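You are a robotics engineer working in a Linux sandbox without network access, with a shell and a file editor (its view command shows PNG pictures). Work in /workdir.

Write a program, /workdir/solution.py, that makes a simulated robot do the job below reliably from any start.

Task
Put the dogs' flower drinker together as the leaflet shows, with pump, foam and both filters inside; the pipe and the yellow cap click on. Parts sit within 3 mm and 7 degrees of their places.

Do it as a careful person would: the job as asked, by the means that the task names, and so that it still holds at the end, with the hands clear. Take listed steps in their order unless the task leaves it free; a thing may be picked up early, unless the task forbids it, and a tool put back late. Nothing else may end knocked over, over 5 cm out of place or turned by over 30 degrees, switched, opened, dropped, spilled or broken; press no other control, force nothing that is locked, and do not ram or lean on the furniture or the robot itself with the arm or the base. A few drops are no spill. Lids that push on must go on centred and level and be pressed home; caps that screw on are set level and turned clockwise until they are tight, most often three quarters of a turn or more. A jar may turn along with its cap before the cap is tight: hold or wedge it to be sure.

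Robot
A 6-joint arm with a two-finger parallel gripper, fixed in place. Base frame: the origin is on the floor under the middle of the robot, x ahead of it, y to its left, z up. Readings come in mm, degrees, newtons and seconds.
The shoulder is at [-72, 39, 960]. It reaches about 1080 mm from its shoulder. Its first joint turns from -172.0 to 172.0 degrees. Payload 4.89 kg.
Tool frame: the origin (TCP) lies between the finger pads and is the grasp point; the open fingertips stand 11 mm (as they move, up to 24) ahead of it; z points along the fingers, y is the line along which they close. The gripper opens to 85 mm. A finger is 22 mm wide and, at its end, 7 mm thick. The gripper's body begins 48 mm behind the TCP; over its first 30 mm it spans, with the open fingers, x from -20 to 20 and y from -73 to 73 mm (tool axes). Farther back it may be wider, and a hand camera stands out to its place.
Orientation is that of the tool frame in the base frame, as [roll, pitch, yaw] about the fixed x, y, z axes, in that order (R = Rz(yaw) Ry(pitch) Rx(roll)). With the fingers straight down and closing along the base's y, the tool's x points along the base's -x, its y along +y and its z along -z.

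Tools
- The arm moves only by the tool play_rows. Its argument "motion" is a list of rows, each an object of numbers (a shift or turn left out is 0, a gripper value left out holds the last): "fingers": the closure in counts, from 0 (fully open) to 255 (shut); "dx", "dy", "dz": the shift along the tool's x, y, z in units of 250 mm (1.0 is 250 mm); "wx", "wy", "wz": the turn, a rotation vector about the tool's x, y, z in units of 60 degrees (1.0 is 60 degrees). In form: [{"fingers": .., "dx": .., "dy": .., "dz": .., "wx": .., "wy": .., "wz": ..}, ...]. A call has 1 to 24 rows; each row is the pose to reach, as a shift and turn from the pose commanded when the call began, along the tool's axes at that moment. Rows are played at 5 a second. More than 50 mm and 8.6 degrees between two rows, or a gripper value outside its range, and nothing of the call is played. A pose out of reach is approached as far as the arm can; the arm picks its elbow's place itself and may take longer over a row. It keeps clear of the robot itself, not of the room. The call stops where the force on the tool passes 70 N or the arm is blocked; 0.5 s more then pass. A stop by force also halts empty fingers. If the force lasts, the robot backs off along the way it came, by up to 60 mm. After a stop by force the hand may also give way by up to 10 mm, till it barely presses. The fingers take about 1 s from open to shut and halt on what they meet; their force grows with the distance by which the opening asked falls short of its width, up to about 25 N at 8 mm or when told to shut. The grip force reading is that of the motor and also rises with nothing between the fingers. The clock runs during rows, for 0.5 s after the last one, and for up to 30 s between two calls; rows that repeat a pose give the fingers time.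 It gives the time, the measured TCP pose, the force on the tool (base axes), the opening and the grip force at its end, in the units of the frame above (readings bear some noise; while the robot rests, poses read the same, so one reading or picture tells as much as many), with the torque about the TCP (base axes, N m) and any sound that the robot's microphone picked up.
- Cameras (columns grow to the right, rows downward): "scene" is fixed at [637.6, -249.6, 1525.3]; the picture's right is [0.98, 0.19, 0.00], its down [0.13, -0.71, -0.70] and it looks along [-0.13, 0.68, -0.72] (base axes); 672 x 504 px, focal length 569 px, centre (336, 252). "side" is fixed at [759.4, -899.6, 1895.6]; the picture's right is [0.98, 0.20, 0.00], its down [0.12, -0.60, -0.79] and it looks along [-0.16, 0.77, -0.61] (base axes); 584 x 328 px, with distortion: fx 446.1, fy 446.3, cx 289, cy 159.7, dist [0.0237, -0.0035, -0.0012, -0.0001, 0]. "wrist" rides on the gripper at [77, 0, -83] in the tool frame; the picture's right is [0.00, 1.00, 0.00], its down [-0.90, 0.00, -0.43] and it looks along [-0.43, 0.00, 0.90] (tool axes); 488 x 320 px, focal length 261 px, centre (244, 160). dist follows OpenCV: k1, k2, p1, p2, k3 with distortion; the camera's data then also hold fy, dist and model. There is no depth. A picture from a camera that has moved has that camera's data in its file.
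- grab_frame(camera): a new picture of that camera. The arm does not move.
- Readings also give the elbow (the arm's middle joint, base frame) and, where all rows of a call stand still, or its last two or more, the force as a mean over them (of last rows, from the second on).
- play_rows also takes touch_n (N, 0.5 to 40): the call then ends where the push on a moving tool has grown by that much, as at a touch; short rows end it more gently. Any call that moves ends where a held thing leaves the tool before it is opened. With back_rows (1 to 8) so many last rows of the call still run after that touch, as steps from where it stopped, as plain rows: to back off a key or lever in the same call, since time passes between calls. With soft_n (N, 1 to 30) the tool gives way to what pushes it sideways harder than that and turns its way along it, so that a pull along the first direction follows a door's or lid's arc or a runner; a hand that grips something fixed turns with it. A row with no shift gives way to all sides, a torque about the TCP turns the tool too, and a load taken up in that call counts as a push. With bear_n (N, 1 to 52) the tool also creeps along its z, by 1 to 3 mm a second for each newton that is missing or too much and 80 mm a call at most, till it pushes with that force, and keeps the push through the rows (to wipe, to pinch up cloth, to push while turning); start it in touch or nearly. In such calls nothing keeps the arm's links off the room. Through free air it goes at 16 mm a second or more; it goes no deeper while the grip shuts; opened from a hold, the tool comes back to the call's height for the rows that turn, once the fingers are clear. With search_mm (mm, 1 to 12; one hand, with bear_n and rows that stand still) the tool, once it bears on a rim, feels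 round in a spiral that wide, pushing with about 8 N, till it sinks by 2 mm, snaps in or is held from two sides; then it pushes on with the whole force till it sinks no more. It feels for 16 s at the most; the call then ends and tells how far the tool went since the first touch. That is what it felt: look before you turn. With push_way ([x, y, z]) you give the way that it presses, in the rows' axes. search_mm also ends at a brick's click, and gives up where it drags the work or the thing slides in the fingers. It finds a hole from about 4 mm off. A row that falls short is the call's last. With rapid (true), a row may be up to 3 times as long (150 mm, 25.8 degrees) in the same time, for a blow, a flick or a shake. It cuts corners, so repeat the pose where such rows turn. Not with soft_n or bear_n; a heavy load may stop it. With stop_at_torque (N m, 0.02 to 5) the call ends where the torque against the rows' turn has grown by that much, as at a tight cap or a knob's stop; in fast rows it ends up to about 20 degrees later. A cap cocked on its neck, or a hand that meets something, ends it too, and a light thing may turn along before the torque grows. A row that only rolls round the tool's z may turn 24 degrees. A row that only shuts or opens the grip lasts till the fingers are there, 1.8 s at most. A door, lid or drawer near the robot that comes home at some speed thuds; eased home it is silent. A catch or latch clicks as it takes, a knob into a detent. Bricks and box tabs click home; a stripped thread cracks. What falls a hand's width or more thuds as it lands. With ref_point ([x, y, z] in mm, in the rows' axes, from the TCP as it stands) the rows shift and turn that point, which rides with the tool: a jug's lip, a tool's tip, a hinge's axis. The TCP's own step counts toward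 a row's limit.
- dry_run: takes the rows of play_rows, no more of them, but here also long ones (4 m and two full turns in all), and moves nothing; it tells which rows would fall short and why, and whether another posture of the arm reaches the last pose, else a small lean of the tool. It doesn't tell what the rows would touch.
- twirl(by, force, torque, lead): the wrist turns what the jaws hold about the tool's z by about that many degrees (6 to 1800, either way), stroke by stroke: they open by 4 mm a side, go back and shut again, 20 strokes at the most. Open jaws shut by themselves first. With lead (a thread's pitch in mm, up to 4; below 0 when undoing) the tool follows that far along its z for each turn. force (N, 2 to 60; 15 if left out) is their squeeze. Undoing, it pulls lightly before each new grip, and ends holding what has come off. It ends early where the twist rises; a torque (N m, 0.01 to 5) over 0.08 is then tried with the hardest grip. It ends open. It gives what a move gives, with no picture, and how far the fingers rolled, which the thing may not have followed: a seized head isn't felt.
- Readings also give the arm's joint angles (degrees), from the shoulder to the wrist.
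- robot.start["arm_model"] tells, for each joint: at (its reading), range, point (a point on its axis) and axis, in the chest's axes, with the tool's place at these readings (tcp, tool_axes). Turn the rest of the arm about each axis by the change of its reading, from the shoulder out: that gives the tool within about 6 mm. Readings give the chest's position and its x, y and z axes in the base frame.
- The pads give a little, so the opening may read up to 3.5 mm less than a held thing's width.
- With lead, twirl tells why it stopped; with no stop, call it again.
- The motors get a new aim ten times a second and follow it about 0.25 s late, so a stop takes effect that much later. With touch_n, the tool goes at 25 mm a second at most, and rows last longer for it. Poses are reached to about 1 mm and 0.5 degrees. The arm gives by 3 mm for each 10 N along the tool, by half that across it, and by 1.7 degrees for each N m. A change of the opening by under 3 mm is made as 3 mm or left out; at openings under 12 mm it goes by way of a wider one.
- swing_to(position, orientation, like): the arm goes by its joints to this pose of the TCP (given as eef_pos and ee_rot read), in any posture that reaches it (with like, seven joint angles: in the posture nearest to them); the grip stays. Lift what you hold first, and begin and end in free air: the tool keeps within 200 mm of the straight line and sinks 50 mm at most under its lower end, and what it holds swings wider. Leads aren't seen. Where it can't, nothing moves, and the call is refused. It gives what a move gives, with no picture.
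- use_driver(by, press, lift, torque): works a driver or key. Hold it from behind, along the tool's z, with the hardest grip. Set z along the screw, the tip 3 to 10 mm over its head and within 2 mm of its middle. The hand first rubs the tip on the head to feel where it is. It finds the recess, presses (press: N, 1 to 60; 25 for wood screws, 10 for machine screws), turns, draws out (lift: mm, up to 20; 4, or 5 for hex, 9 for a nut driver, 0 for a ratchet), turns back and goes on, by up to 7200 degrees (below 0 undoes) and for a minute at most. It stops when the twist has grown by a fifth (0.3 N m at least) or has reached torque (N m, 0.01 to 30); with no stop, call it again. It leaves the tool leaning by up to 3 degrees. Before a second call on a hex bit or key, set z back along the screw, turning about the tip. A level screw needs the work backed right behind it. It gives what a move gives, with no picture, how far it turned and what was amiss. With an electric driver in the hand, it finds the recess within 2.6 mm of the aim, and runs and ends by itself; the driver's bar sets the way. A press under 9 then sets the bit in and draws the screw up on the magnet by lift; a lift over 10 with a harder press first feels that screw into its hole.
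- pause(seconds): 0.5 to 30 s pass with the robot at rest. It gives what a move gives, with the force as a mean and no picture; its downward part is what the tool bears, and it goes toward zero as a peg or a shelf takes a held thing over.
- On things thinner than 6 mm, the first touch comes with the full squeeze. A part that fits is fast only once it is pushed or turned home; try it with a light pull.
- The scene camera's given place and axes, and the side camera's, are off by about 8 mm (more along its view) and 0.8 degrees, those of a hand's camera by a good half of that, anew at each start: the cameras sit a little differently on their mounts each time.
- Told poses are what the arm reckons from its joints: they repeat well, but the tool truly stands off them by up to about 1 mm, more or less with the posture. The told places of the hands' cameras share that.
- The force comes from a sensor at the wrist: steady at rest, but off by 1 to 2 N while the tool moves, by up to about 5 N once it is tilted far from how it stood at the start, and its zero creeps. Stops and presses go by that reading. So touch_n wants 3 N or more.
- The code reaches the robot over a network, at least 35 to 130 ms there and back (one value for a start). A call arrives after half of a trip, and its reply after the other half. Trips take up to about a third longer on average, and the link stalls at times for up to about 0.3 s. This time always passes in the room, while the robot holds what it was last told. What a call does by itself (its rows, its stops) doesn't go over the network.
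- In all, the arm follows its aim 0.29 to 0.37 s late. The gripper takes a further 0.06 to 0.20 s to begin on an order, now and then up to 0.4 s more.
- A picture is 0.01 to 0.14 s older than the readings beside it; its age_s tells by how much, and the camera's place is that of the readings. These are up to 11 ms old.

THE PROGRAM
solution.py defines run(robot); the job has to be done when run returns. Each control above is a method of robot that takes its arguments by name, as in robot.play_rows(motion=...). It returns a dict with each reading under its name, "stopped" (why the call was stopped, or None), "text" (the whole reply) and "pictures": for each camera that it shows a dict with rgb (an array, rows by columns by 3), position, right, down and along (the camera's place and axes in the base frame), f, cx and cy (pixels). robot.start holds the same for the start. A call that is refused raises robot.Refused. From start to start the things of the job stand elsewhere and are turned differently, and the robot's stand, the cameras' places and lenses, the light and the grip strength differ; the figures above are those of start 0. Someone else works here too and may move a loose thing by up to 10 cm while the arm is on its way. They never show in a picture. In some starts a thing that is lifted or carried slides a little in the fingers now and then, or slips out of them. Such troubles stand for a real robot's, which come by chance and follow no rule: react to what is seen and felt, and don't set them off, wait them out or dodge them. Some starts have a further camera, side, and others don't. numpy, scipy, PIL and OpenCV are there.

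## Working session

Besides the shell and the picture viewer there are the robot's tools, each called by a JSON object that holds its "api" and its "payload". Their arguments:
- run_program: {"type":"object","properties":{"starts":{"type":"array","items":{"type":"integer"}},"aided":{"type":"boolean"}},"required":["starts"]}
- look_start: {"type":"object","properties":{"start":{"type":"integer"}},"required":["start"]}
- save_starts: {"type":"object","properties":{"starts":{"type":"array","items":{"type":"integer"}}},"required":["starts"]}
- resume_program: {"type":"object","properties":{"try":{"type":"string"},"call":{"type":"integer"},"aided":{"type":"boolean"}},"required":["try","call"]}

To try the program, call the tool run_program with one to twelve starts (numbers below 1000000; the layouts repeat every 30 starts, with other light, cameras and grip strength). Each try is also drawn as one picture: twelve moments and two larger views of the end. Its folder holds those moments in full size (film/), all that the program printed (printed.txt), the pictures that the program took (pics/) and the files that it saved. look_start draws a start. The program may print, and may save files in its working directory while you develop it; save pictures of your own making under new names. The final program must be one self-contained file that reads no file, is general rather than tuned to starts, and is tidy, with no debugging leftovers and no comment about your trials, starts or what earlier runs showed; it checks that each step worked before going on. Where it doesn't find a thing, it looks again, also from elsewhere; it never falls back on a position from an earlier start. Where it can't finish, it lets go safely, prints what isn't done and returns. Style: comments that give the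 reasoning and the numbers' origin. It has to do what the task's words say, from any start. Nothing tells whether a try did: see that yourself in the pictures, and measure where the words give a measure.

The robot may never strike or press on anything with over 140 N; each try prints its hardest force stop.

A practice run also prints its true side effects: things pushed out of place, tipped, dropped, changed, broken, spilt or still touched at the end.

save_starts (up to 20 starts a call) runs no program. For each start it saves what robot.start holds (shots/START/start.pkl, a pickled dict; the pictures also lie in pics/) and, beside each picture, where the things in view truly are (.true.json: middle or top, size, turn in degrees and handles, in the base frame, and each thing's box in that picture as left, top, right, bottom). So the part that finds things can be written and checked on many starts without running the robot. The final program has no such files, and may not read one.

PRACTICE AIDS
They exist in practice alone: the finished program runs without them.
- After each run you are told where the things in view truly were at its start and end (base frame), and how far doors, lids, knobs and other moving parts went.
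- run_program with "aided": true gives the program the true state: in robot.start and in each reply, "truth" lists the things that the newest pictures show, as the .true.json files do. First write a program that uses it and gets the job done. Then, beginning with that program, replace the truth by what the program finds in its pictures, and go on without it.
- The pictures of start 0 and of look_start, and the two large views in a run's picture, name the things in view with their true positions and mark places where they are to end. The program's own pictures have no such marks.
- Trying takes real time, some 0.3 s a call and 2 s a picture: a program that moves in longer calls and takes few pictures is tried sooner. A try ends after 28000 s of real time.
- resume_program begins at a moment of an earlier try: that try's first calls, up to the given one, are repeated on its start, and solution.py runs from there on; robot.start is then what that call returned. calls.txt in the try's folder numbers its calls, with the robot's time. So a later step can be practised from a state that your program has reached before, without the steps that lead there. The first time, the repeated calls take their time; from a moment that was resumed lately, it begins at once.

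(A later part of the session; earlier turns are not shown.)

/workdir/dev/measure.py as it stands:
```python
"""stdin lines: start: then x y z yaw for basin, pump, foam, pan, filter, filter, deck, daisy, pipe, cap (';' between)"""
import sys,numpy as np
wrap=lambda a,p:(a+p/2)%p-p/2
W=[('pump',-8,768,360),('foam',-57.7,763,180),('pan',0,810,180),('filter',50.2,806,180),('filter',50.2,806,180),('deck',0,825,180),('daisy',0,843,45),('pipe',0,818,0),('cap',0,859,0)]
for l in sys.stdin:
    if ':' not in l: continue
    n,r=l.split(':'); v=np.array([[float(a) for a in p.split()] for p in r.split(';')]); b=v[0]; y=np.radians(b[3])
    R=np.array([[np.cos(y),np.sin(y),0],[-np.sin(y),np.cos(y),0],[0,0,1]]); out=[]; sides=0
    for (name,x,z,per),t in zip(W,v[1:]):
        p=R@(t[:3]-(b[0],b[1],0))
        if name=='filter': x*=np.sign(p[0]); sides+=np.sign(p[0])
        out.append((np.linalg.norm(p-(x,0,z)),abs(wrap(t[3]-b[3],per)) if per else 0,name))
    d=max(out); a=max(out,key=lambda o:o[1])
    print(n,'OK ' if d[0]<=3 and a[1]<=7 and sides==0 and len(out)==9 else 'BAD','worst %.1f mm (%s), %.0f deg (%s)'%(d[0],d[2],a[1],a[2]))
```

View /workdir/runs/045_start4038/film.png

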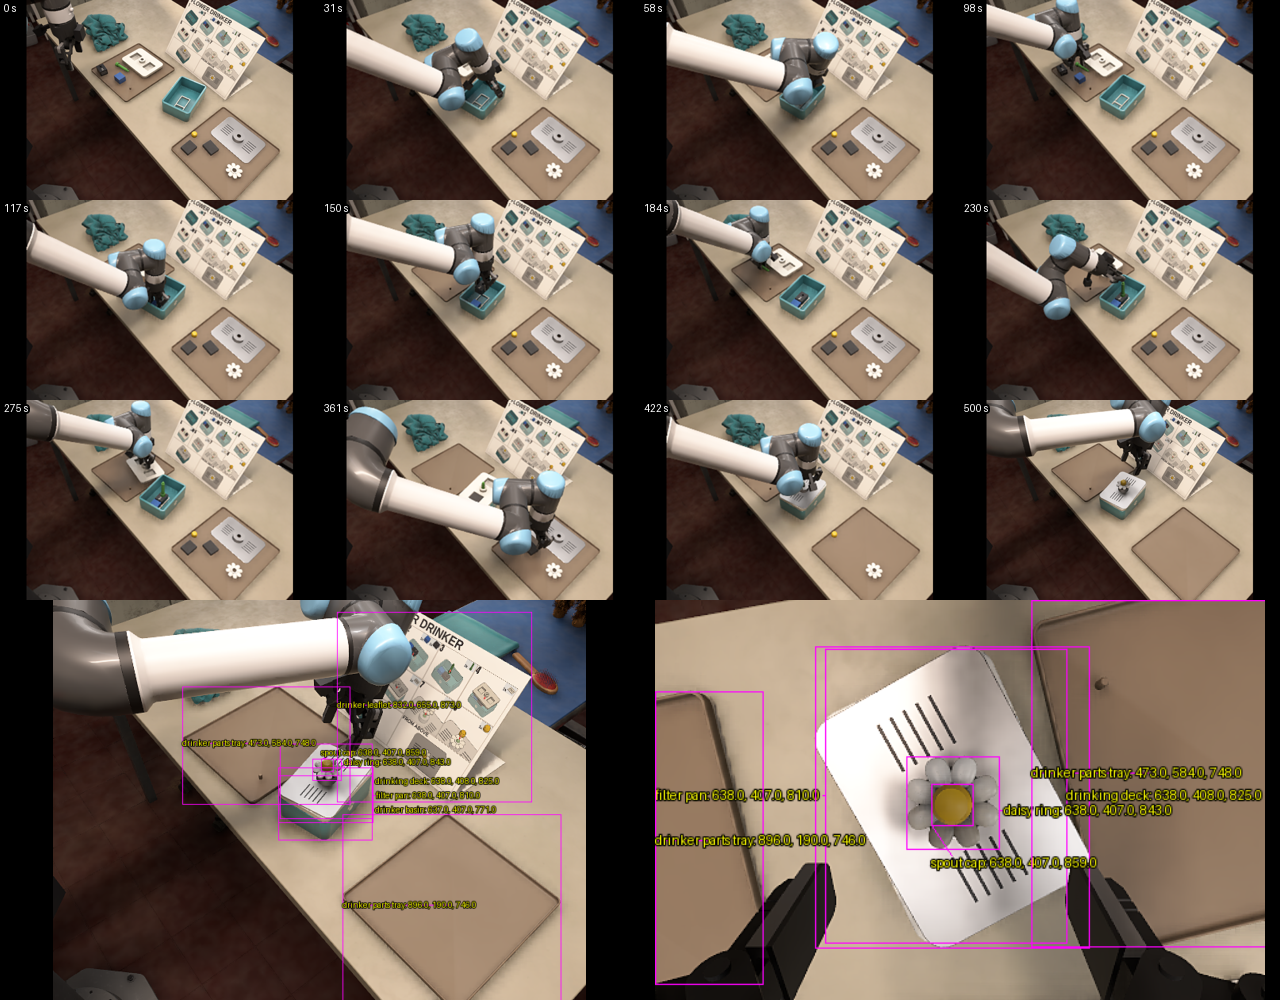

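{"api": "run_program", "payload": {"starts": [4040,4041,4042,4043,4044,4045,4046,4047,4048,4049]}}

```text
start 4040: the program ran to its end; ended at 380 s after 200 calls; force stops 0; side effects: none; picture: runs/046_start4040/film.png
truly, at the start (base frame, mm): drinker basin middle [642.0, 358.0, 771.0], turned -175.0 degrees; drinker pump middle [281.0, 489.0, 764.0], turned -43.0 degrees; filter foam middle [349.0, 426.0, 759.0], turned -43.0 degrees; filter pan middle [417.0, 537.0, 760.0], turned 146.0 degrees; charcoal filter middle [774.0, 125.0, 751.0], turned -141.0 degrees; charcoal filter middle [693.0, 114.0, 751.0], turned -60.0 degrees; drinking deck middle [896.0, 158.0, 755.0], turned -53.0 degrees; daisy ring middle [844.0, 26.0, 751.0], turned -53.0 degrees; riser pipe middle [377.0, 381.0, 753.0], turned 13.0 degrees; spout cap middle [734.0, 73.0, 752.0], turned -132.0 degrees; drinker parts tray middle [399.0, 502.0, 748.0], turned -43.0 degrees
truly, at the end (base frame, mm): drinker basin middle [642.0, 358.0, 771.0], turned -175.0 degrees; drinker pump middle [650.0, 359.0, 768.0], turned -175.0 degrees; filter foam middle [700.0, 363.0, 763.0], turned -175.0 degrees; filter pan middle [642.0, 359.0, 810.0], turned -175.0 degrees; charcoal filter middle [692.0, 364.0, 806.0], turned -175.0 degrees; charcoal filter middle [592.0, 354.0, 806.0], turned 5.0 degrees; drinking deck middle [641.0, 359.0, 825.0], turned 6.0 degrees; daisy ring middle [641.0, 359.0, 843.0], turned -41.0 degrees; riser pipe middle [642.0, 358.0, 818.0], turned -132.0 degrees; spout cap middle [642.0, 358.0, 859.0], turned -103.0 degrees; drinker leaflet middle [830.0, 540.0, 873.0], turned -48.0 degrees; drinker parts tray middle [399.0, 502.0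, 748.0], turned -43.0 degrees; drinker parts tray middle [835.0, 113.0, 746.0], turned -53.0 degrees
The drinker is put together.

start 4041: the program ran to its end; ended at 479 s after 239 calls; force stops 0; side effects: none; picture: runs/046_start4041/film.png
truly, at the start (base frame, mm): drinker basin middle [694.0, 401.0, 771.0], turned 71.0 degrees; drinker pump middle [361.0, 447.0, 764.0], turned -135.0 degrees; filter foam middle [314.0, 525.0, 759.0], turned -76.0 degrees; filter pan middle [443.0, 624.0, 760.0], turned -48.0 degrees; charcoal filter middle [829.0, 144.0, 751.0], turned -141.0 degrees; charcoal filter middle [755.0, 124.0, 751.0], turned 3.0 degrees; drinking deck middle [946.0, 144.0, 755.0], turned -63.0 degrees; daisy ring middle [791.0, 18.0, 751.0], turned 33.0 degrees; riser pipe middle [437.0, 476.0, 753.0], turned -171.0 degrees; spout cap middle [858.0, 84.0, 752.0], turned 27.0 degrees
truly, at the end (base frame, mm): drinker basin middle [694.0, 401.0, 771.0], turned 71.0 degrees; drinker pump middle [692.0, 394.0, 768.0], turned 71.0 degrees; filter foam middle [676.0, 347.0, 763.0], turned -109.0 degrees; filter pan middle [695.0, 402.0, 810.0], turned -109.0 degrees; charcoal filter middle [678.0, 355.0, 806.0], turned -109.0 degrees; charcoal filter middle [711.0, 448.0, 806.0], turned 71.0 degrees; drinking deck middle [695.0, 402.0, 825.0], turned -109.0 degrees; daisy ring middle [694.0, 401.0, 843.0], turned 71.0 degrees; riser pipe middle [695.0, 401.0, 818.0], turned -167.0 degrees; spout cap middle [695.0, 401.0, 859.0], turned 43.0 degrees; drinker leaflet middle [854.0, 582.0, 873.0], turned -48.0 degrees; drinker parts tray middle [879.0, 110.0, 746.0], turned -63.0 degrees; drinker parts tray middle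 [399.0, 584.0, 748.0], turned -48.0 degrees
Looking again: the basin is not where it was.
Trying again: the pipe does not lie in the fingers as it should.
Trying again: the daisy does not sit right.
The drinker is put together.

start 4042: the program ran to its end; ended at 465 s after 257 calls; force stops 0; side effects: none; picture: runs/046_start4042/film.png
truly, at the start (base frame, mm): drinker basin middle [710.0, 500.0, 771.0], turned 140.0 degrees; drinker pump middle [356.0, 642.0, 764.0], turned 165.0 degrees; filter foam middle [429.0, 551.0, 759.0], turned -166.0 degrees; filter pan middle [527.0, 697.0, 760.0], turned -45.0 degrees; charcoal filter middle [786.0, 256.0, 751.0], turned -58.0 degrees; charcoal filter middle [845.0, 290.0, 751.0], turned 56.0 degrees; drinking deck middle [985.0, 267.0, 755.0], turned -58.0 degrees; daisy ring middle [866.0, 211.0, 751.0], turned 34.0 degrees; riser pipe middle [645.0, 636.0, 753.0], turned 40.0 degrees; spout cap middle [867.0, 139.0, 752.0], turned 4.0 degrees
truly, at the end (base frame, mm): drinker basin middle [710.0, 500.0, 771.0], turned 140.0 degrees; drinker pump middle [717.0, 495.0, 768.0], turned 140.0 degrees; filter foam middle [754.0, 463.0, 763.0], turned 140.0 degrees; filter pan middle [710.0, 500.0, 810.0], turned -40.0 degrees; charcoal filter middle [672.0, 533.0, 806.0], turned -41.0 degrees; charcoal filter middle [748.0, 469.0, 806.0], turned -40.0 degrees; drinking deck middle [711.0, 501.0, 825.0], turned -40.0 degrees; daisy ring middle [710.0, 500.0, 843.0], turned 49.0 degrees; riser pipe middle [711.0, 500.0, 818.0], turned -165.0 degrees; spout cap middle [711.0, 500.0, 859.0], turned 35.0 degrees; drinker leaflet middle [828.0, 725.0, 873.0], turned -48.0 degrees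; drinker parts tray middle [484.0, 654.0, 748.0], turned -45.0 degrees; drinker parts tray middle [921.0, 228.0, 746.0], turned -58.0 degrees
Trying again: the fingers got no good hold of the foam.
Trying again: the fingers got no good hold of the foam.
Trying again: the fingers got no good hold of the foam.
Trying again: the fingers got no good hold of the foam.
The drinker is put together.

start 4043: the program ran to its end; ended at 468 s after 242 calls; force stops 0; side effects: none; picture: runs/046_start4043/film.png
truly, at the start (base frame, mm): drinker basin middle [682.0, 312.0, 771.0], turned 105.0 degrees; drinker pump middle [387.0, 523.0, 764.0], turned 149.0 degrees; filter foam middle [457.0, 455.0, 759.0], turned 21.0 degrees; filter pan middle [527.0, 555.0, 760.0], turned -45.0 degrees; charcoal filter middle [735.0, 115.0, 751.0], turned 28.0 degrees; charcoal filter middle [815.0, 43.0, 751.0], turned 19.0 degrees; drinking deck middle [963.0, 127.0, 755.0], turned -62.0 degrees; daisy ring middle [891.0, 4.0, 751.0], turned -62.0 degrees; riser pipe middle [384.0, 428.0, 753.0], turned -55.0 degrees; spout cap middle [787.0, 125.0, 752.0], turned 171.0 degrees; drinker parts tray middle [896.0, 92.0, 746.0], turned -62.0 degrees
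truly, at the end (base frame, mm): drinker basin middle [682.0, 312.0, 771.0], turned 105.0 degrees; drinker pump middle [684.0, 304.0, 768.0], turned 106.0 degrees; filter foam middle [698.0, 256.0, 763.0], turned 106.0 degrees; filter pan middle [682.0, 312.0, 810.0], turned -75.0 degrees; charcoal filter middle [670.0, 360.0, 806.0], turned 105.0 degrees; charcoal filter middle [696.0, 264.0, 806.0], turned 105.0 degrees; drinking deck middle [682.0, 312.0, 825.0], turned -75.0 degrees; daisy ring middle [682.0, 312.0, 843.0], turned -28.0 degrees; riser pipe middle [682.0, 312.0, 818.0], turned -128.0 degrees; spout cap middle [682.0, 312.0, 859.0], turned -162.0 degrees; drinker leaflet middle [905.0, 529.0, 873.0], turned -48.0 degrees; drinker parts tray middle [484.0, 513.0, 748.0], turned -45.0 degrees; drinker parts tray middle [896.0, 92.0, 746.0], turned -62.0 degrees
Trying again: the fingers got no good hold of the foam.
Trying again: the fingers got no good hold of the foam.
The drinker is put together.

start 4044: the program ran to its end; ended at 538 s after 249 calls; force stops 0; side effects: none; picture: runs/046_start4044/film.png
truly, at the start (base frame, mm): drinker basin middle [734.0, 502.0, 771.0], turned -108.0 degrees; drinker pump middle [345.0, 625.0, 764.0], turned 13.0 degrees; filter foam middle [460.0, 562.0, 759.0], turned -43.0 degrees; filter pan middle [515.0, 693.0, 760.0], turned -41.0 degrees; charcoal filter middle [777.0, 261.0, 751.0], turned 37.0 degrees; charcoal filter middle [878.0, 253.0, 751.0], turned 40.0 degrees; drinking deck middle [982.0, 291.0, 755.0], turned -50.0 degrees; daisy ring middle [816.0, 191.0, 751.0], turned -173.0 degrees; riser pipe middle [504.0, 493.0, 753.0], turned -121.0 degrees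; spout cap middle [863.0, 122.0, 752.0], turned 64.0 degrees
truly, at the end (base frame, mm): drinker basin middle [734.0, 502.0, 771.0], turned -108.0 degrees; drinker pump middle [736.0, 510.0, 768.0], turned -109.0 degrees; filter foam middle [752.0, 556.0, 763.0], turned -108.0 degrees; filter pan middle [733.0, 502.0, 810.0], turned -108.0 degrees; charcoal filter middle [717.0, 454.0, 806.0], turned 72.0 degrees; charcoal filter middle [748.0, 549.0, 806.0], turned 72.0 degrees; drinking deck middle [733.0, 502.0, 825.0], turned -113.0 degrees; daisy ring middle [733.0, 502.0, 843.0], turned -152.0 degrees; riser pipe middle [733.0, 502.0, 818.0], turned -161.0 degrees; spout cap middle [733.0, 502.0, 859.0], turned 100.0 degrees; drinker leaflet middle [924.0, 657.0, 873.0], turned -45.0 degrees; drinker parts tray middle [476.0, 648.0, 748.0], turned -41.0 degrees; drinker parts tray middle [925.0, 243.0, 746.0], turned -50.0 degrees
Trying again: the daisy does not sit right.
Giving up: the deck cannot be reached. Not fitted: deck.

start 4045: the program ran to its end; ended at 405 s after 206 calls; force stops 0; side effects: none; picture: runs/046_start4045/film.png
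truly, at the start (base frame, mm): drinker basin middle [649.0, 509.0, 771.0], turned -41.0 degrees; drinker pump middle [404.0, 549.0, 764.0], turned -75.0 degrees; filter foam middle [334.0, 628.0, 759.0], turned 77.0 degrees; filter pan middle [421.0, 780.0, 760.0], turned 41.0 degrees; charcoal filter middle [847.0, 202.0, 751.0], turned -23.0 degrees; charcoal filter middle [740.0, 210.0, 751.0], turned -122.0 degrees; drinking deck middle [897.0, 329.0, 755.0], turned -50.0 degrees; daisy ring middle [794.0, 266.0, 751.0], turned 33.0 degrees; riser pipe middle [450.0, 583.0, 756.0], turned 132.0 degrees; spout cap middle [784.0, 396.0, 752.0], turned -21.0 degrees; drinker parts tray middle [430.0, 703.0, 748.0], turned -47.0 degrees
truly, at the end (base frame, mm): drinker basin middle [649.0, 509.0, 771.0], turned -41.0 degrees; drinker pump middle [643.0, 513.0, 768.0], turned -41.0 degrees; filter foam middle [605.0, 546.0, 763.0], turned -40.0 degrees; filter pan middle [649.0, 508.0, 810.0], turned -41.0 degrees; charcoal filter middle [687.0, 476.0, 806.0], turned -40.0 degrees; charcoal filter middle [611.0, 540.0, 806.0], turned 139.0 degrees; drinking deck middle [649.0, 507.0, 825.0], turned -41.0 degrees; daisy ring middle [649.0, 507.0, 843.0], turned 49.0 degrees; riser pipe middle [649.0, 508.0, 818.0], turned -142.0 degrees; spout cap middle [649.0, 508.0, 859.0], turned 6.0 degrees; drinker leaflet middle [834.0, 753.0, 873.0], turned -50.0 degrees; drinker parts tray middle [840.0, 281.0, 746.0], turned -50.0 degrees; drinker parts tray middle [430.0, 703.0, 748.0], turned -47.0 degrees
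The drinker is put together.

start 4046: the program ran to its end; ended at 411 s after 213 calls; force stops 0; side effects: none; picture: runs/046_start4046/film.png
truly, at the start (base frame, mm): drinker basin middle [729.0, 443.0, 771.0], turned 2.0 degrees; drinker pump middle [384.0, 586.0, 764.0], turned 33.0 degrees; filter foam middle [476.0, 509.0, 759.0], turned -119.0 degrees; filter pan middle [525.0, 673.0, 760.0], turned 145.0 degrees; charcoal filter middle [779.0, 221.0, 751.0], turned 12.0 degrees; charcoal filter middle [716.0, 169.0, 751.0], turned 69.0 degrees; drinking deck middle [927.0, 237.0, 755.0], turned -46.0 degrees; daisy ring middle [894.0, 99.0, 751.0], turned -46.0 degrees; riser pipe middle [510.0, 475.0, 753.0], turned -144.0 degrees; spout cap middle [837.0, 181.0, 752.0], turned 172.0 degrees; drinker parts tray middle [485.0, 605.0, 748.0], turned -50.0 degrees
truly, at the end (base frame, mm): drinker basin middle [729.0, 443.0, 771.0], turned 2.0 degrees; drinker pump middle [721.0, 442.0, 768.0], turned 2.0 degrees; filter foam middle [672.0, 441.0, 763.0], turned -177.0 degrees; filter pan middle [729.0, 442.0, 810.0], turned -178.0 degrees; charcoal filter middle [679.0, 440.0, 806.0], turned 2.0 degrees; charcoal filter middle [778.0, 444.0, 806.0], turned 2.0 degrees; drinking deck middle [729.0, 442.0, 825.0], turned 2.0 degrees; daisy ring middle [729.0, 443.0, 843.0], turned -43.0 degrees; riser pipe middle [729.0, 443.0, 818.0], turned -127.0 degrees; spout cap middle [729.0, 443.0, 859.0], turned -162.0 degrees; drinker leaflet middle [855.0, 668.0, 873.0], turned -51.0 degrees; drinker parts tray middle [873.0, 184.0, 746.0], turned -46.0 degrees; drinker parts tray middle [485.0, 605.0, 748.0], turned -50.0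 degrees
The drinker is put together.

start 4047: the program ran to its end; ended at 415 s after 228 calls; force stops 0; side effects: none; picture: runs/046_start4047/film.png
truly, at the start (base frame, mm): drinker basin middle [559.0, 257.0, 771.0], turned -115.0 degrees; drinker pump middle [265.0, 470.0, 764.0], turned 54.0 degrees; filter foam middle [338.0, 429.0, 759.0], turned -129.0 degrees; filter pan middle [387.0, 539.0, 760.0], turned -40.0 degrees; charcoal filter middle [683.0, 129.0, 751.0], turned 19.0 degrees; charcoal filter middle [687.0, 41.0, 751.0], turned -49.0 degrees; drinking deck middle [833.0, 140.0, 755.0], turned -49.0 degrees; daisy ring middle [793.0, 4.0, 751.0], turned -49.0 degrees; riser pipe middle [388.0, 374.0, 753.0], turned 51.0 degrees; spout cap middle [748.0, 73.0, 752.0], turned 126.0 degrees; drinker parts tray middle [777.0, 90.0, 746.0], turned -49.0 degrees
truly, at the end (base frame, mm): drinker basin middle [559.0, 257.0, 771.0], turned -115.0 degrees; drinker pump middle [562.0, 264.0, 768.0], turned -114.0 degrees; filter foam middle [583.0, 309.0, 763.0], turned -115.0 degrees; filter pan middle [558.0, 257.0, 810.0], turned -115.0 degrees; charcoal filter middle [538.0, 211.0, 806.0], turned 64.0 degrees; charcoal filter middle [579.0, 302.0, 806.0], turned 66.0 degrees; drinking deck middle [558.0, 257.0, 825.0], turned -114.0 degrees; daisy ring middle [559.0, 257.0, 843.0], turned -24.0 degrees; riser pipe middle [559.0, 257.0, 818.0], turned -173.0 degrees; spout cap middle [559.0, 257.0, 859.0], turned 141.0 degrees; drinker parts tray middle [777.0, 90.0, 746.0], turned -49.0 degrees; drinker leaflet middle [798.0, 504.0, 873.0], turned -54.0 degrees; drinker parts tray middle [349.0, 493.0, 748.0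], turned -40.0 degrees
Trying again: the fingers got no good hold of the foam.
Trying again: the daisy does not sit right.
The drinker is put together.

start 4048: the program ran to its end; ended at 376 s after 202 calls; force stops 0; side effects: none; picture: runs/046_start4048/film.png
truly, at the start (base frame, mm): drinker basin middle [746.0, 381.0, 771.0], turned 38.0 degrees; drinker pump middle [364.0, 565.0, 764.0], turned 31.0 degrees; filter foam middle [450.0, 530.0, 759.0], turned -54.0 degrees; filter pan middle [513.0, 626.0, 760.0], turned -45.0 degrees; charcoal filter middle [749.0, 186.0, 751.0], turned -46.0 degrees; charcoal filter middle [816.0, 158.0, 751.0], turned 115.0 degrees; drinking deck middle [941.0, 239.0, 755.0], turned -46.0 degrees; daisy ring middle [907.0, 102.0, 751.0], turned -46.0 degrees; riser pipe middle [624.0, 508.0, 749.0], turned -135.0 degrees; spout cap middle [805.0, 281.0, 752.0], turned 42.0 degrees
truly, at the end (base frame, mm): drinker basin middle [746.0, 381.0, 771.0], turned 38.0 degrees; drinker pump middle [740.0, 375.0, 768.0], turned 39.0 degrees; filter foam middle [701.0, 345.0, 763.0], turned -141.0 degrees; filter pan middle [746.0, 380.0, 810.0], turned -142.0 degrees; charcoal filter middle [785.0, 411.0, 806.0], turned 38.0 degrees; charcoal filter middle [707.0, 350.0, 806.0], turned -141.0 degrees; drinking deck middle [746.0, 380.0, 825.0], turned 38.0 degrees; daisy ring middle [746.0, 380.0, 843.0], turned -54.0 degrees; riser pipe middle [746.0, 380.0, 818.0], turned -150.0 degrees; spout cap middle [746.0, 380.0, 859.0], turned 61.0 degrees; drinker leaflet middle [946.0, 566.0, 873.0], turned -46.0 degrees; drinker parts tray middle [887.0, 187.0, 746.0], turned -46.0 degrees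; drinker parts tray middle [470.0, 583.0, 748.0], turned -45.0 degrees
The drinker is put together.

start 4049: the program ran to its end; ended at 497 s after 260 calls; force stops 0; side effects: none; picture: runs/046_start4049/film.png
truly, at the start (base frame, mm): drinker basin middle [537.0, 261.0, 771.0], turned 151.0 degrees; drinker pump middle [254.0, 470.0, 764.0], turned 101.0 degrees; filter foam middle [303.0, 373.0, 759.0], turned 144.0 degrees; filter pan middle [386.0, 534.0, 760.0], turned 158.0 degrees; charcoal filter middle [653.0, 123.0, 751.0], turned 37.0 degrees; charcoal filter middle [690.0, 74.0, 751.0], turned -50.0 degrees; drinking deck middle [818.0, 127.0, 755.0], turned -49.0 degrees; daisy ring middle [736.0, -53.0, 751.0], turned 14.0 degrees; riser pipe middle [392.0, 378.0, 753.0], turned -23.0 degrees; spout cap middle [743.0, 51.0, 752.0], turned 140.0 degrees; drinker parts tray middle [368.0, 476.0, 748.0], turned -41.0 degrees; drinker leaflet middle [786.0, 520.0, 873.0], turned -44.0 degrees
truly, at the end (base frame, mm): drinker basin middle [537.0, 261.0, 771.0], turned 151.0 degrees; drinker pump middle [544.0, 258.0, 768.0], turned 152.0 degrees; filter foam middle [588.0, 234.0, 763.0], turned -29.0 degrees; filter pan middle [538.0, 261.0, 810.0], turned 151.0 degrees; charcoal filter middle [495.0, 285.0, 806.0], turned 151.0 degrees; charcoal filter middle [581.0, 237.0, 806.0], turned -29.0 degrees; drinking deck middle [538.0, 262.0, 825.0], turned -29.0 degrees; daisy ring middle [538.0, 262.0, 843.0], turned 61.0 degrees; riser pipe middle [537.0, 262.0, 818.0], turned -46.0 degrees; spout cap middle [537.0, 262.0, 859.0], turned 167.0 degrees; drinker parts tray middle [368.0, 476.0, 748.0], turned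 -41.0 degrees; drinker parts tray middle [762.0, 78.0, 746.0], turned -49.0 degrees; drinker leaflet middle [786.0, 520.0, 873.0], turned -44.0 degrees
Trying again: a move was stopped in row 16: the held thing left the tool; the commanded pose is now the measured one.
Trying again: a move was stopped in row 5: the held thing left the tool; the commanded pose is now the measured one.
Trying again: the deck does not sit right.
The drinker is put together.
```

```bash
cd /workdir && python3 dev/measure.py <<'EOF'
4040: 642 358 771 -175;650 359 768 -175;700 363 763 -175;642 359 810 -175;692 364 806 -175;592 354 806 5;641 359 825 6;641 359 843 -41;642 358 818 -132;642 358 859 -103
4041: 694 401 771 71;692 394 768 71;676 347 763 -109;695 402 810 -109;678 355 806 -109;711 448 806 71;695 402 825 -109;694 401 843 71;695 401 818 -167;695 401 859 43
4042: 710 500 771 140;717 495 768 140;754 463 763 140;710 500 810 -40;672 533 806 -41;748 469 806 -40;711 501 825 -40;710 500 843 49;711 500 818 -165;711 500 859 35
4043: 682 312 771 105;684 304 768 106;698 256 763 106;682 312 810 -75;670 360 806 105;696 264 806 105;682 312 825 -75;682 312 843 -28;682 312 818 -128;682 312 859 -162
4044: 734 502 771 -108;736 510 768 -109;752 556 763 -108;733 502 810 -108;717 454 806 72;748 549 806 72;733 502 825 -113;733 502 843 -152;733 502 818 -161;733 502 859 100
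4045: 649 509 771 -41;643 513 768 -41;605 546 763 -40;649 508 810 -41;687 476 806 -40;611 540 806 139;649 507 825 -41;649 507 843 49;649 508 818 -142;649 508 859 6
4046: 729 443 771 2;721 442 768 2;672 441 763 -177;729 442 810 -178;679 440 806 2;778 444 806 2;729 442 825 2;729 443 843 -43;729 443 818 -127;729 443 859 -162
4047: 559 257 771 -115;562 264 768 -114;583 309 763 -115;558 257 810 -115;538 211 806 64;579 302 806 66;558 257 825 -114;559 257 843 -24;559 257 818 -173;559 257 859 141
4048: 746 381 771 38;740 375 768 39;701 345 763 -141;746 380 810 -142;785 411 806 38;707 350 806 -141;746 380 825 38;746 380 843 -54;746 380 818 -150;746 380 859 61
4049: 537 261 771 151;544 258 768 152;588 234 763 -29;538 261 810 151;495 285 806 151;581 237 806 -29;538 262 825 -29;538 262 843 61;537 262 818 -46;537 262 859 167
EOF
ls dev dev/src; cat dev/final.py dev/build.sh; wc -l dev/src/*; tail -70 runs/046_start4044/calls.txt | tr '\n' ';'
```

```text
4040 OK  worst 1.6 mm (filter), 1 deg (deck)
4041 OK  worst 1.5 mm (filter), 0 deg (pump)
4042 OK  worst 1.4 mm (deck), 1 deg (filter)
4043 OK  worst 1.1 mm (filter), 2 deg (daisy)
4044 OK  worst 1.7 mm (filter), 5 deg (deck)
4045 OK  worst 2.0 mm (deck), 1 deg (foam)
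4046 OK  worst 1.4 mm (filter), 1 deg (foam)
4047 OK  worst 1.3 mm (filter), 1 deg (pump)
4048 OK  worst 1.1 mm (pump), 2 deg (daisy)
4049 OK  worst 1.9 mm (filter), 1 deg (pump)
dev:
build.sh
cal16.npy
cal16b.npy
cals.pkl
cases
col.py
cs.py
e1.py
e2.py
e3.py
e4.py
e5.py
ed.py
ev_col.py
ev_follow.py
ev_held.py
ev_track.py
final.py
grab_held.py
harvest.py
judge.py
lib0.py
m1.py
m2.py
meas.py
measure.py
mont.py
plan.py
plan2.py
probe_drag.py
rp.py
solution_040.py
src_014
src_016
src_017
src_018
src_019
src_020
src_023
src_026
src_034
src_039
src_043
stat_put.py
t1.py
t10.py
t11.py
t2.py
t3.py
t4.py
t5.py
t6.py
t7.py
t8.py
t9.py
tail.py
x_drag.py
x_hop.py
x_narrow.py
x_pinch.py
import glob,ast,re
src='\n\n\n'.join(open(f).read().strip('\n') for f in sorted(glob.glob('/workdir/src/*.py')))+'\n'
src=''.join(l for l in src.splitlines(True) if not l.lstrip().startswith('debug('))
assert 'debug' not in src
ast.parse(src)
assert max(map(len,src.splitlines()))<=120
open('/workdir/solution.py','w').write(src); print(len(src.splitlines()),'lines')
cd /workdir; cat src/*.py dev/tail.py > solution.py; python3 -c "import ast;ast.parse(open('solution.py').read())"
180 375.4 s grab_frame;181 379.6 s play_rows;182 379.7 s grab_frame;183 383.0 s play_rows;184 383.1 s grab_frame;185 386.3 s play_rows;186 386.4 s grab_frame;187 388.0 s play_rows;188 391.0 s play_rows;189 392.5 s play_rows;190 393.9 s play_rows;191 394.9 s play_rows;192 399.1 s play_rows;193 399.2 s grab_frame;194 400.8 s play_rows;195 402.7 s play_rows;196 420.0 s play_rows;197 421.2 s play_rows;198 422.3 s play_rows;199 431.7 s play_rows;200 432.9 s play_rows;201 450.2 s play_rows;202 451.4 s play_rows;203 452.5 s play_rows;204 453.7 s play_rows;205 471.1 s play_rows;206 472.2 s play_rows;207 473.4 s play_rows;208 474.6 s play_rows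;209 476.2 s play_rows;210 477.7 s play_rows;211 477.8 s grab_frame;212 479.5 s play_rows;213 479.6 s grab_frame;214 484.0 s play_rows;215 484.1 s grab_frame;216 486.0 s play_rows;217 486.1 s grab_frame;218 487.8 s play_rows;219 490.7 s play_rows;220 492.3 s play_rows;221 493.2 s play_rows;222 494.8 s play_rows;223 496.3 s play_rows;224 496.5 s grab_frame;225 498.1 s play_rows;226 498.3 s grab_frame;227 505.3 s play_rows;228 505.4 s grab_frame;229 507.1 s play_rows;230 507.2 s grab_frame;231 508.8 s play_rows;232 511.8 s play_rows;233 513.5 s play_rows;234 514.9 s play_rows;235 515.9 s play_rows;236 520.7 s play_rows;237 520.8 s grab_frame;238 523.5 s play_rows;239 525.4 s play_rows;240 526.5 s play_rows;241 528.9 s play_rows;242 530.3 s play_rows;243 530.5 s grab_frame;244 531.9 s play_rows;245 533.3 s play_rows;246 533.4 s grab_frame;247 536.7 s grab_frame;248 538.2 s play_rows;249 538.3 s grab_frame;ls: cannot access 'dev/src': No such file or directory
wc: 'dev/src/*': No such file or directory
```

View /workdir/runs/046_start4044/film.png

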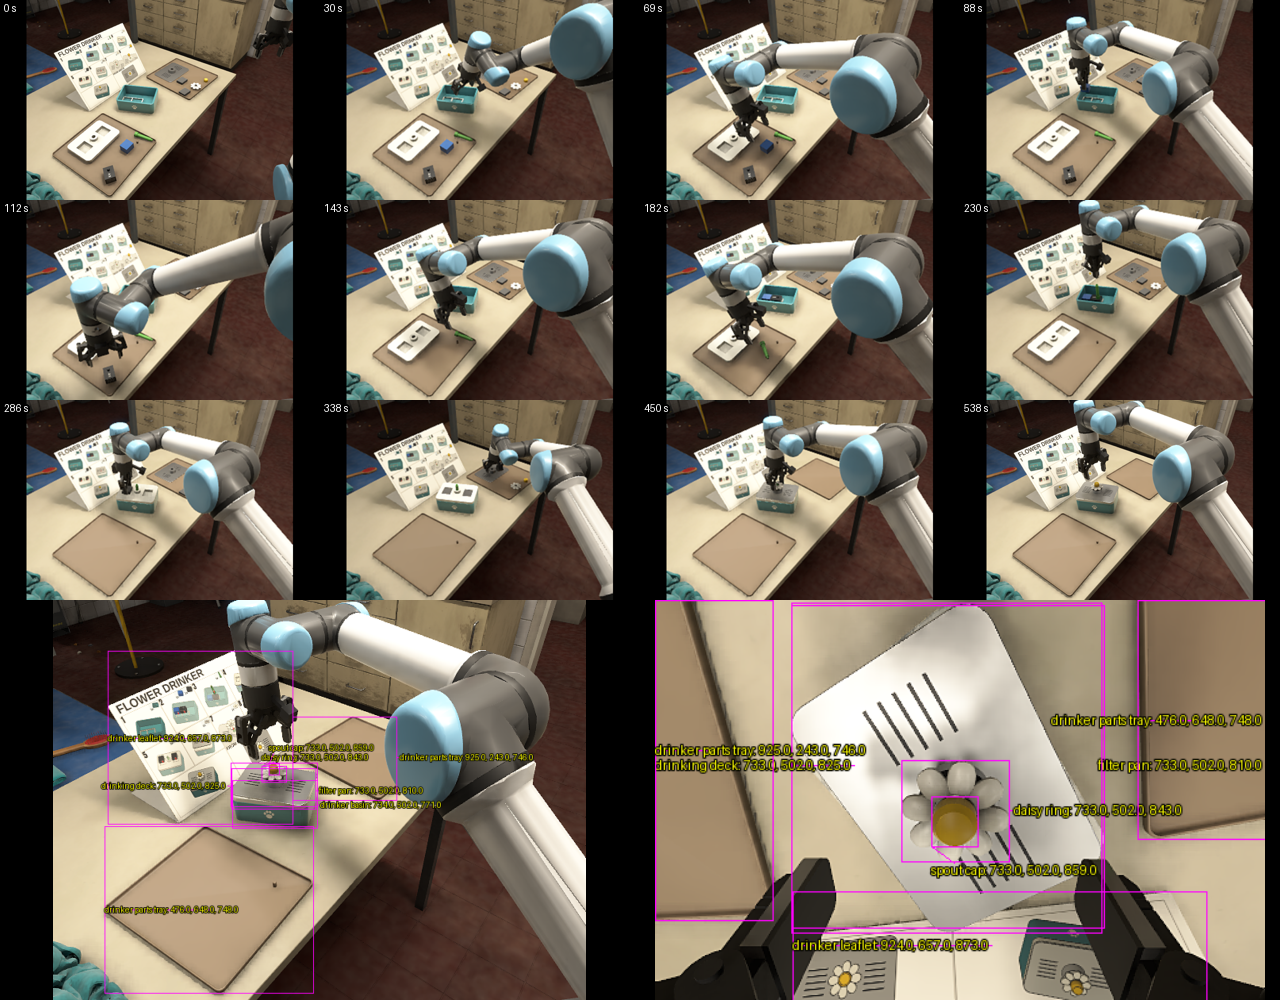

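```bash
cd /workdir && wc -l src/*; cat dev/tail.py; grep -n "^def \|^class \|    def " src/*.py | cut -c1-150
```

```text
  103 src/10_geometry.py
  256 src/20_shapes.py
  305 src/30_vision.py
  192 src/50_arm.py
  446 src/60_bench.py
  481 src/70_fitter.py
 1783 total


# ---- development only ----
import pickle, time, traceback, os
np.set_printoptions(suppress=True, precision=1, linewidth=200)
_NAMES = {'drinker pump': PUMP, 'filter foam': FOAM, 'filter pan': PAN, 'charcoal filter': FILTER, 'drinking deck': DECK, 'daisy ring': RING, 'riser pipe': PIPE, 'spout cap': CAP, 'drinker parts tray': TRAY, 'drinker basin': BASIN}
_R = None
_OUT = []
_print = print
def print(*a, **k):
    _OUT.append('[%d] !! ' % _R.n + ' '.join(map(str, a))); _print('[%d]' % _R.n, *a, **k)
def debug(what, part, s, *more):
    out = '[%d] %s %s' % (_R.n, what, part.shape.name if part else '')
    if s is not None and s.T is not None:
        out += ' m%.2f s%.2f c%.2f v%.2f' % (s.merit, s.support, s.colour, s.share)
        if part is not None:
            c = apply(s.T, part.shape.middle); out += ' at %s' % c
            ts = [t for t in _R.truth or [] if _NAMES.get(t['name']) is part.shape]
            if ts:
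                t = min(ts, key=lambda t: np.linalg.norm(c - t['centre'])); out += ' err %s tilt %d/%.0f' % (c - t['centre'], t['tilt'], tilt(s.T))
    _OUT.append(' '.join(map(str, (out, *more))))
def _pack(r):
    r = dict(r)
    if r.get('pictures'):
        r['pictures'] = {k: dict(v, rgb=cv2.imencode('.png', np.asarray(v['rgb']))[1]) for k, v in r['pictures'].items()}
    return r
_P_DROP = 0
_ONLY = None
def _inject(s, name, k):
    import sys
    if not _P_DROP or name != 'play_rows' or type(s.r).__name__ == 'Fake': return False
    f, names, part = sys._getframe(), [], None
    while f:
        names.append(f.f_code.co_name)
        if f.f_code.co_name == 'put': part = f.f_locals.get('part')
        f = f.f_back
    rows = k['motion']
    if 'fingers' in rows[0]: s.fingers = rows[0]['fingers']
    if 'rng' not in s.__dict__: s.rng = np.random.default_rng(int(abs(np.asarray(s.start['pictures']['scene']['rgb'], float).sum())) + _SEED); s.drops = {}
    if part is None or 'recover' in names or 'release' in names or 'press' in names or 'refind_drinker' in names or s.drops.get(id(part), 0) >= 1: return False
    if _ONLY and part.shape.name not in _ONLY: return False
    hit = np.flatnonzero(s.rng.random(len(rows)) < _P_DROP * (0.4 if 'touch_n' in k else 1))
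    if not len(hit): return False
    i = int(hit[0]); s.drops[id(part)] = s.drops.get(id(part), 0) + 1
    rows = rows[:i + 3]
    rows += [dict(rows[-1]) for _ in range(min(2, 24 - len(rows)))]
    rows[i]['fingers'] = max(0, s.fingers - 70); k['motion'] = rows
    _OUT.append('[%d] ======== INJECT %s row %d of %s' % (s.n, part.shape.name, i, 'lower' if 'touch_n' in k else 'travel' if 'travel' in names else 'other'))
    return True
_SEED = 0
_RESUME = None
_STOP = None
class _Hybrid:
    def __init__(s, robot, d, n):
        s.r, s.Refused, s.L, s.i, s.n = robot, robot.Refused, pickle.load(open('/workdir/runs/%s/log.pkl' % d, 'rb')), 0, n
        s.start = s.unpack(s.L[0][2])
    def unpack(s, r):
        r = dict(r)
        if r.get('pictures'): r['pictures'] = {k: dict(v, rgb=cv2.imdecode(v['rgb'], 1)) for k, v in r['pictures'].items()}
        return r
    def __getattr__(s, name):
        def call(**k):
            s.i += 1
            if s.i > s.n: return getattr(s.r, name)(**k)
            assert s.L[s.i][0] == name, s.i
            return s.unpack(s.L[s.i][2])
        return call
class _Logger:
    def __init__(s, robot):
        s.r, s.start, s.Refused, s.n = robot, robot.start, robot.Refused, 0
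        s.log, s.truth = [('start', {}, _pack(robot.start))], robot.start.get('truth')
    def __getattr__(s, name):
        def call(**k):
            s.n += 1
            if type(s.r).__name__ != 'Fake' and (s.n > 520 or time.process_time() > 750): raise RuntimeError('dev budget used up')
            inject = _inject(s, name, k)
            try: r = getattr(s.r, name)(**k)
            except s.Refused as e:
                s.log.append((name, k, {'refused': str(e)})); raise
            if inject: r = dict(r, stopped='INJECTED: the held thing left the tool')
            s.log.append((name, k, _pack(r)))
            if r.get('stopped') and 'as much as was asked' not in r['stopped'] and 'it sank' not in r['stopped'] or r.get('heard') and r['heard'] != 'snap': _OUT.append('[%d] >> %s | %s' % (s.n, (r.get('stopped') or '')[:60], r.get('heard')))
            if r.get('truth') and name == 'grab_frame': s.truth = r['truth']
            return r
        return call
_run = run
def run(robot):
    global _R
    if _RESUME: robot = _Hybrid(robot, *_RESUME)
    _R = _Logger(robot); t = time.process_time()
    try: _run(_R)
    except Exception: print(traceback.format_exc()[-700:])
    print('cpu %.0f calls %d' % (time.process_time() - t, _R.n))
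    open('debug.txt', 'w').write('\n'.join(_OUT) + '\n')
    pickle.dump(_R.log, open('log.pkl', 'wb'))
src/10_geometry.py:24:def pose(xyz=(0, 0, 0), yaw=0.0, pitch=0.0, roll=0.0):
src/10_geometry.py:31:def inverse(T):
src/10_geometry.py:35:def apply(T, points):
src/10_geometry.py:39:def shifted(T, by):
src/10_geometry.py:46:def raised(T, height):
src/10_geometry.py:50:def from_twist(twist):
src/10_geometry.py:58:def to_twist(T):
src/10_geometry.py:62:def gap(A, B):
src/10_geometry.py:68:def wrap(angle, period=360.0):
src/10_geometry.py:72:def bearing(vector):
src/10_geometry.py:76:def towards(angle):
src/10_geometry.py:80:def tilt(T):
src/10_geometry.py:87:def hand(xyz, heading, lean=0.0, roll=0.0):
src/10_geometry.py:92:def backed_off(T, distance):
src/10_geometry.py:98:def hand_angles(T):
src/20_shapes.py:10:def stroke(a, b, trust=CLEAR, lighter=0, spacing=3.0):
src/20_shapes.py:19:def arc(radius, z, trust=CLEAR, lighter=0, centre=(0, 0), span=(0, 360), count=24):
src/20_shapes.py:28:def oblong(a, b, z, trust=CLEAR, lighter=0, x=0.0, corner=0.0, spacing=3.0):
src/20_shapes.py:41:def box_edges(a, b, z0, z1):
src/20_shapes.py:46:def solid(planes):
src/20_shapes.py:51:def block(x0, x1, y0, y1, z0, z1, cuts=()):
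src/20_shapes.py:55:def slab(a, b, z0, z1, corner):
src/20_shapes.py:59:def post(radius, z0, z1, x=0.0, y=0.0):
src/20_shapes.py:65:def walls(a, b, thick, z0, z1):
src/20_shapes.py:72:def placed_solids(solids, T):
src/20_shapes.py:77:def within(points, solids, distance):
src/20_shapes.py:84:def hidden(points, eye, solids):
src/20_shapes.py:95:def clearance(points, solids, enough=30.0):
src/20_shapes.py:100:class Shape:
src/20_shapes.py:101:    def __init__(self, name, colour, size, core, symmetry, edges, solids, barrels=(), rests=(), flips=False, tint=0.7):
src/20_shapes.py:118:    def grounded(self, T):
src/20_shapes.py:123:    def outline(self, eye):
src/20_shapes.py:141:def petal_tips():
src/20_shapes.py:147:def deck_slots():
src/20_shapes.py:156:def foam(width):
src/20_shapes.py:221:def tip_ahead(opening):
src/20_shapes.py:226:def finger_solids(opening):
src/20_shapes.py:236:def skin(x0, x1, y0, y1, z0, z1, spacing):
src/20_shapes.py:244:def finger_points(opening):
src/30_vision.py:5:class Camera:
src/30_vision.py:8:    def __init__(self):
src/30_vision.py:13:class Picture:
src/30_vision.py:14:    def __init__(self, data, camera, fingers=()):
src/30_vision.py:30:    def balance(self, table):
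src/30_vision.py:38:    def place(self):
src/30_vision.py:41:    def project(self, points):
src/30_vision.py:46:    def inside(self, pixels, border=3):
src/30_vision.py:49:    def index(self, pixels):
src/30_vision.py:54:    def shows(self, colour, pixels):
src/30_vision.py:59:    def covers(self, solids, pixels):
src/30_vision.py:64:    def inward(self, shape, T, pixels, normals):
src/30_vision.py:68:    def pixel_size(self, point):
src/30_vision.py:71:    def edge_distance(self):
src/30_vision.py:85:    def edges_of(self, shape, T, solids=()):
src/30_vision.py:97:    def nearest_edges(self, pixels, normals, lighter, reach, colour, inward):
src/30_vision.py:120:def surroundings(values):
src/30_vision.py:125:def has_colour(name, rgb):
src/30_vision.py:145:class Sighting:
src/30_vision.py:148:    def __init__(self, T=None, share=0.0, support=0.0, colour=0.0):
src/30_vision.py:153:def best_of(sightings):
src/30_vision.py:166:def match(picture, shape, T, solids, reach):
src/30_vision.py:179:def adjust(matches, T, guess, spread, frame, scale, camera=None):
src/30_vision.py:205:def fit(shape, guess, pictures, spread=LEVEL, solids=(), reaches=(3, 2, 1.5), frame=None, camera=None, T=None):
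src/30_vision.py:219:def track(shape, place, pictures, solids):
src/30_vision.py:221:    def near(T):
src/30_vision.py:232:def coloured(picture, shape, middles):
src/30_vision.py:239:def candidates(picture, shape, rest, radius, solids=(), swing=180, count=6):
src/30_vision.py:281:def aligned(shape, T, like):
src/30_vision.py:288:def mismatch(shape, A, B):
src/30_vision.py:294:def label_contrast(picture, T):
src/30_vision.py:296:    def lightness(x0, x1):
src/30_vision.py:302:def detect(picture, shape, rest, radius, solids=(), spread=LEVEL, swing=180, count=6):
src/50_arm.py:5:class Failed(Exception):
src/50_arm.py:9:class Missing(Failed):
src/50_arm.py:13:class Kinematics:
src/50_arm.py:16:    def __init__(self, start):
src/50_arm.py:31:    def azimuth(self, point):
src/50_arm.py:34:    def outward(self, point, radius):
src/50_arm.py:38:    def forward(self, q):
src/50_arm.py:50:    def solve(self, T):
src/50_arm.py:74:def counts(opening):
src/50_arm.py:79:class Arm:
src/50_arm.py:80:    def __init__(self, robot):
src/50_arm.py:85:    def note(self, reply, expected=None):
src/50_arm.py:98:    def reaches(self, T, solids):
src/50_arm.py:106:    def play(self, poses, opening=None, **options):
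src/50_arm.py:123:    def line(self, A, B, step=40.0):
src/50_arm.py:135:    def move(self, poses, opening=None, **options):
src/50_arm.py:141:    def rise(self, height):
src/50_arm.py:144:    def lower(self, goal, force, step=5.0):
src/50_arm.py:148:    def press(self, force, seconds, **options):
src/50_arm.py:156:    def grip(self, opening):
src/50_arm.py:159:    def steady(self):
src/50_arm.py:167:    def travel(self, goal, solids, load=np.empty((0, 3)), opening=None):
src/50_arm.py:188:    def headroom(self, T, least, points, solids):
src/60_bench.py:11:class Part:
src/60_bench.py:12:    def __init__(self, shape, x=0.0, z=0.0):
src/60_bench.py:20:def normal(shape, T):
src/60_bench.py:26:def rest_number(shape, T):
src/60_bench.py:30:def levelled(shape, T, height):
src/60_bench.py:38:def askew(shape):
src/60_bench.py:46:class Bench:
src/60_bench.py:47:    def __init__(self, robot, arm, parts):
src/60_bench.py:54:    def place_of(self, part):
src/60_bench.py:57:    def others(self, part):
src/60_bench.py:61:    def solids(self, parts):
src/60_bench.py:64:    def things(self, but=None):
src/60_bench.py:67:    def obstacles(self, but=None):
src/60_bench.py:70:    def floor(self, point):
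src/60_bench.py:77:    def summit(self):
src/60_bench.py:81:    def snap(self, name="wrist"):
src/60_bench.py:85:    def view(self, point, distance, turn=0.0, lean=-22.0):
src/60_bench.py:102:    def balance(self, picture):
src/60_bench.py:109:    def overviews(self):
src/60_bench.py:117:    def find_basin(self):
src/60_bench.py:140:    def calibrate(self, first_turn):
src/60_bench.py:169:    def take_bearings(self):
src/60_bench.py:179:    def lid(self):
src/60_bench.py:183:    def follow(self, pictures, covers=(), guess=None):
src/60_bench.py:198:    def refind_drinker(self):
src/60_bench.py:212:    def plausible(self, part, T, pictures):
src/60_bench.py:230:    def stands_out(self, part, T, picture):
src/60_bench.py:246:    def sift(self, part, sightings, pictures):
src/60_bench.py:255:    def spot(self, part, picture, place, radius, postures, spread=ROUGH, count=6):
src/60_bench.py:262:    def on_floor(self, point):
src/60_bench.py:265:    def beside(self, side):
src/60_bench.py:270:    def survey(self):
src/60_bench.py:290:    def close_view(self, shape, point, turn=0.0, lean=-22.0):
src/60_bench.py:293:    def confirm(self, part, picture):
src/60_bench.py:298:    def examine(self, part, rough, least=SURE):
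src/60_bench.py:321:    def search(self, part, views, least):
src/60_bench.py:351:    def locate(self, part):
src/60_bench.py:375:    def refresh_others(self, part, picture, centre):
src/60_bench.py:380:    def refresh(self, part, picture, centre):
src/60_bench.py:393:    def settle(self, part, earlier, last):
src/60_bench.py:408:    def misfit(self, part):
src/60_bench.py:420:    def seat_views(self, part):
src/60_bench.py:430:    def check(self, part, pictures):
src/70_fitter.py:7:class Grasp:
src/70_fitter.py:10:    def __init__(self, tips, heading, lean, width, cost=0.0, frame=np.eye(4), play=5.0):
src/70_fitter.py:16:def pipe_grasps():
src/70_fitter.py:38:def top_grasps(shape):
src/70_fitter.py:57:def turning_grasps(shape):
src/70_fitter.py:73:class Hold:
src/70_fitter.py:76:    def __init__(self, part, grasp, T):
src/70_fitter.py:82:    def points(self):
src/70_fitter.py:100:class Fitter:
src/70_fitter.py:101:    def __init__(self, arm, bench):
src/70_fitter.py:108:    def room(self, T, grasp, solids):
src/70_fitter.py:115:    def awkward(self, T):
src/70_fitter.py:119:    def stop_for(self, T, grasp, solids, fall=0, lift=100):
src/70_fitter.py:127:    def options(self, part, lying):
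src/70_fitter.py:139:    def seat_for(self, part, grasp):
src/70_fitter.py:146:    def direct(self, part, lying):
src/70_fitter.py:150:    def free_places(self, part, rest, grasp, near):
src/70_fitter.py:165:    def detour(self, part, lying, must_turn=False):
src/70_fitter.py:180:    def take(self, part, grasp, pictures):
src/70_fitter.py:210:    def carry(self, goal):
src/70_fitter.py:218:    def assure_hold(self):
src/70_fitter.py:222:    def inspect(self, picture):
src/70_fitter.py:238:        def credit(sighting):
src/70_fitter.py:250:    def release(self, height):
src/70_fitter.py:255:    def lay_down(self, place):
src/70_fitter.py:262:    def feel_home(self, goal):
src/70_fitter.py:280:    def hop_home(self, goal):
src/70_fitter.py:296:    def put(self, seat):
src/70_fitter.py:323:    def click(self, part):
src/70_fitter.py:339:    def straighten(self, part, pictures):
src/70_fitter.py:350:    def drag(self, part):
src/70_fitter.py:372:    def shift(self, part, pictures):
src/70_fitter.py:388:    def recover(self):
src/70_fitter.py:403:    def attempt(self, part):
src/70_fitter.py:425:    def install(self, part):
src/70_fitter.py:442:    def review(self):
src/70_fitter.py:457:    def let_go(self):
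src/70_fitter.py:464:def run(robot):
```

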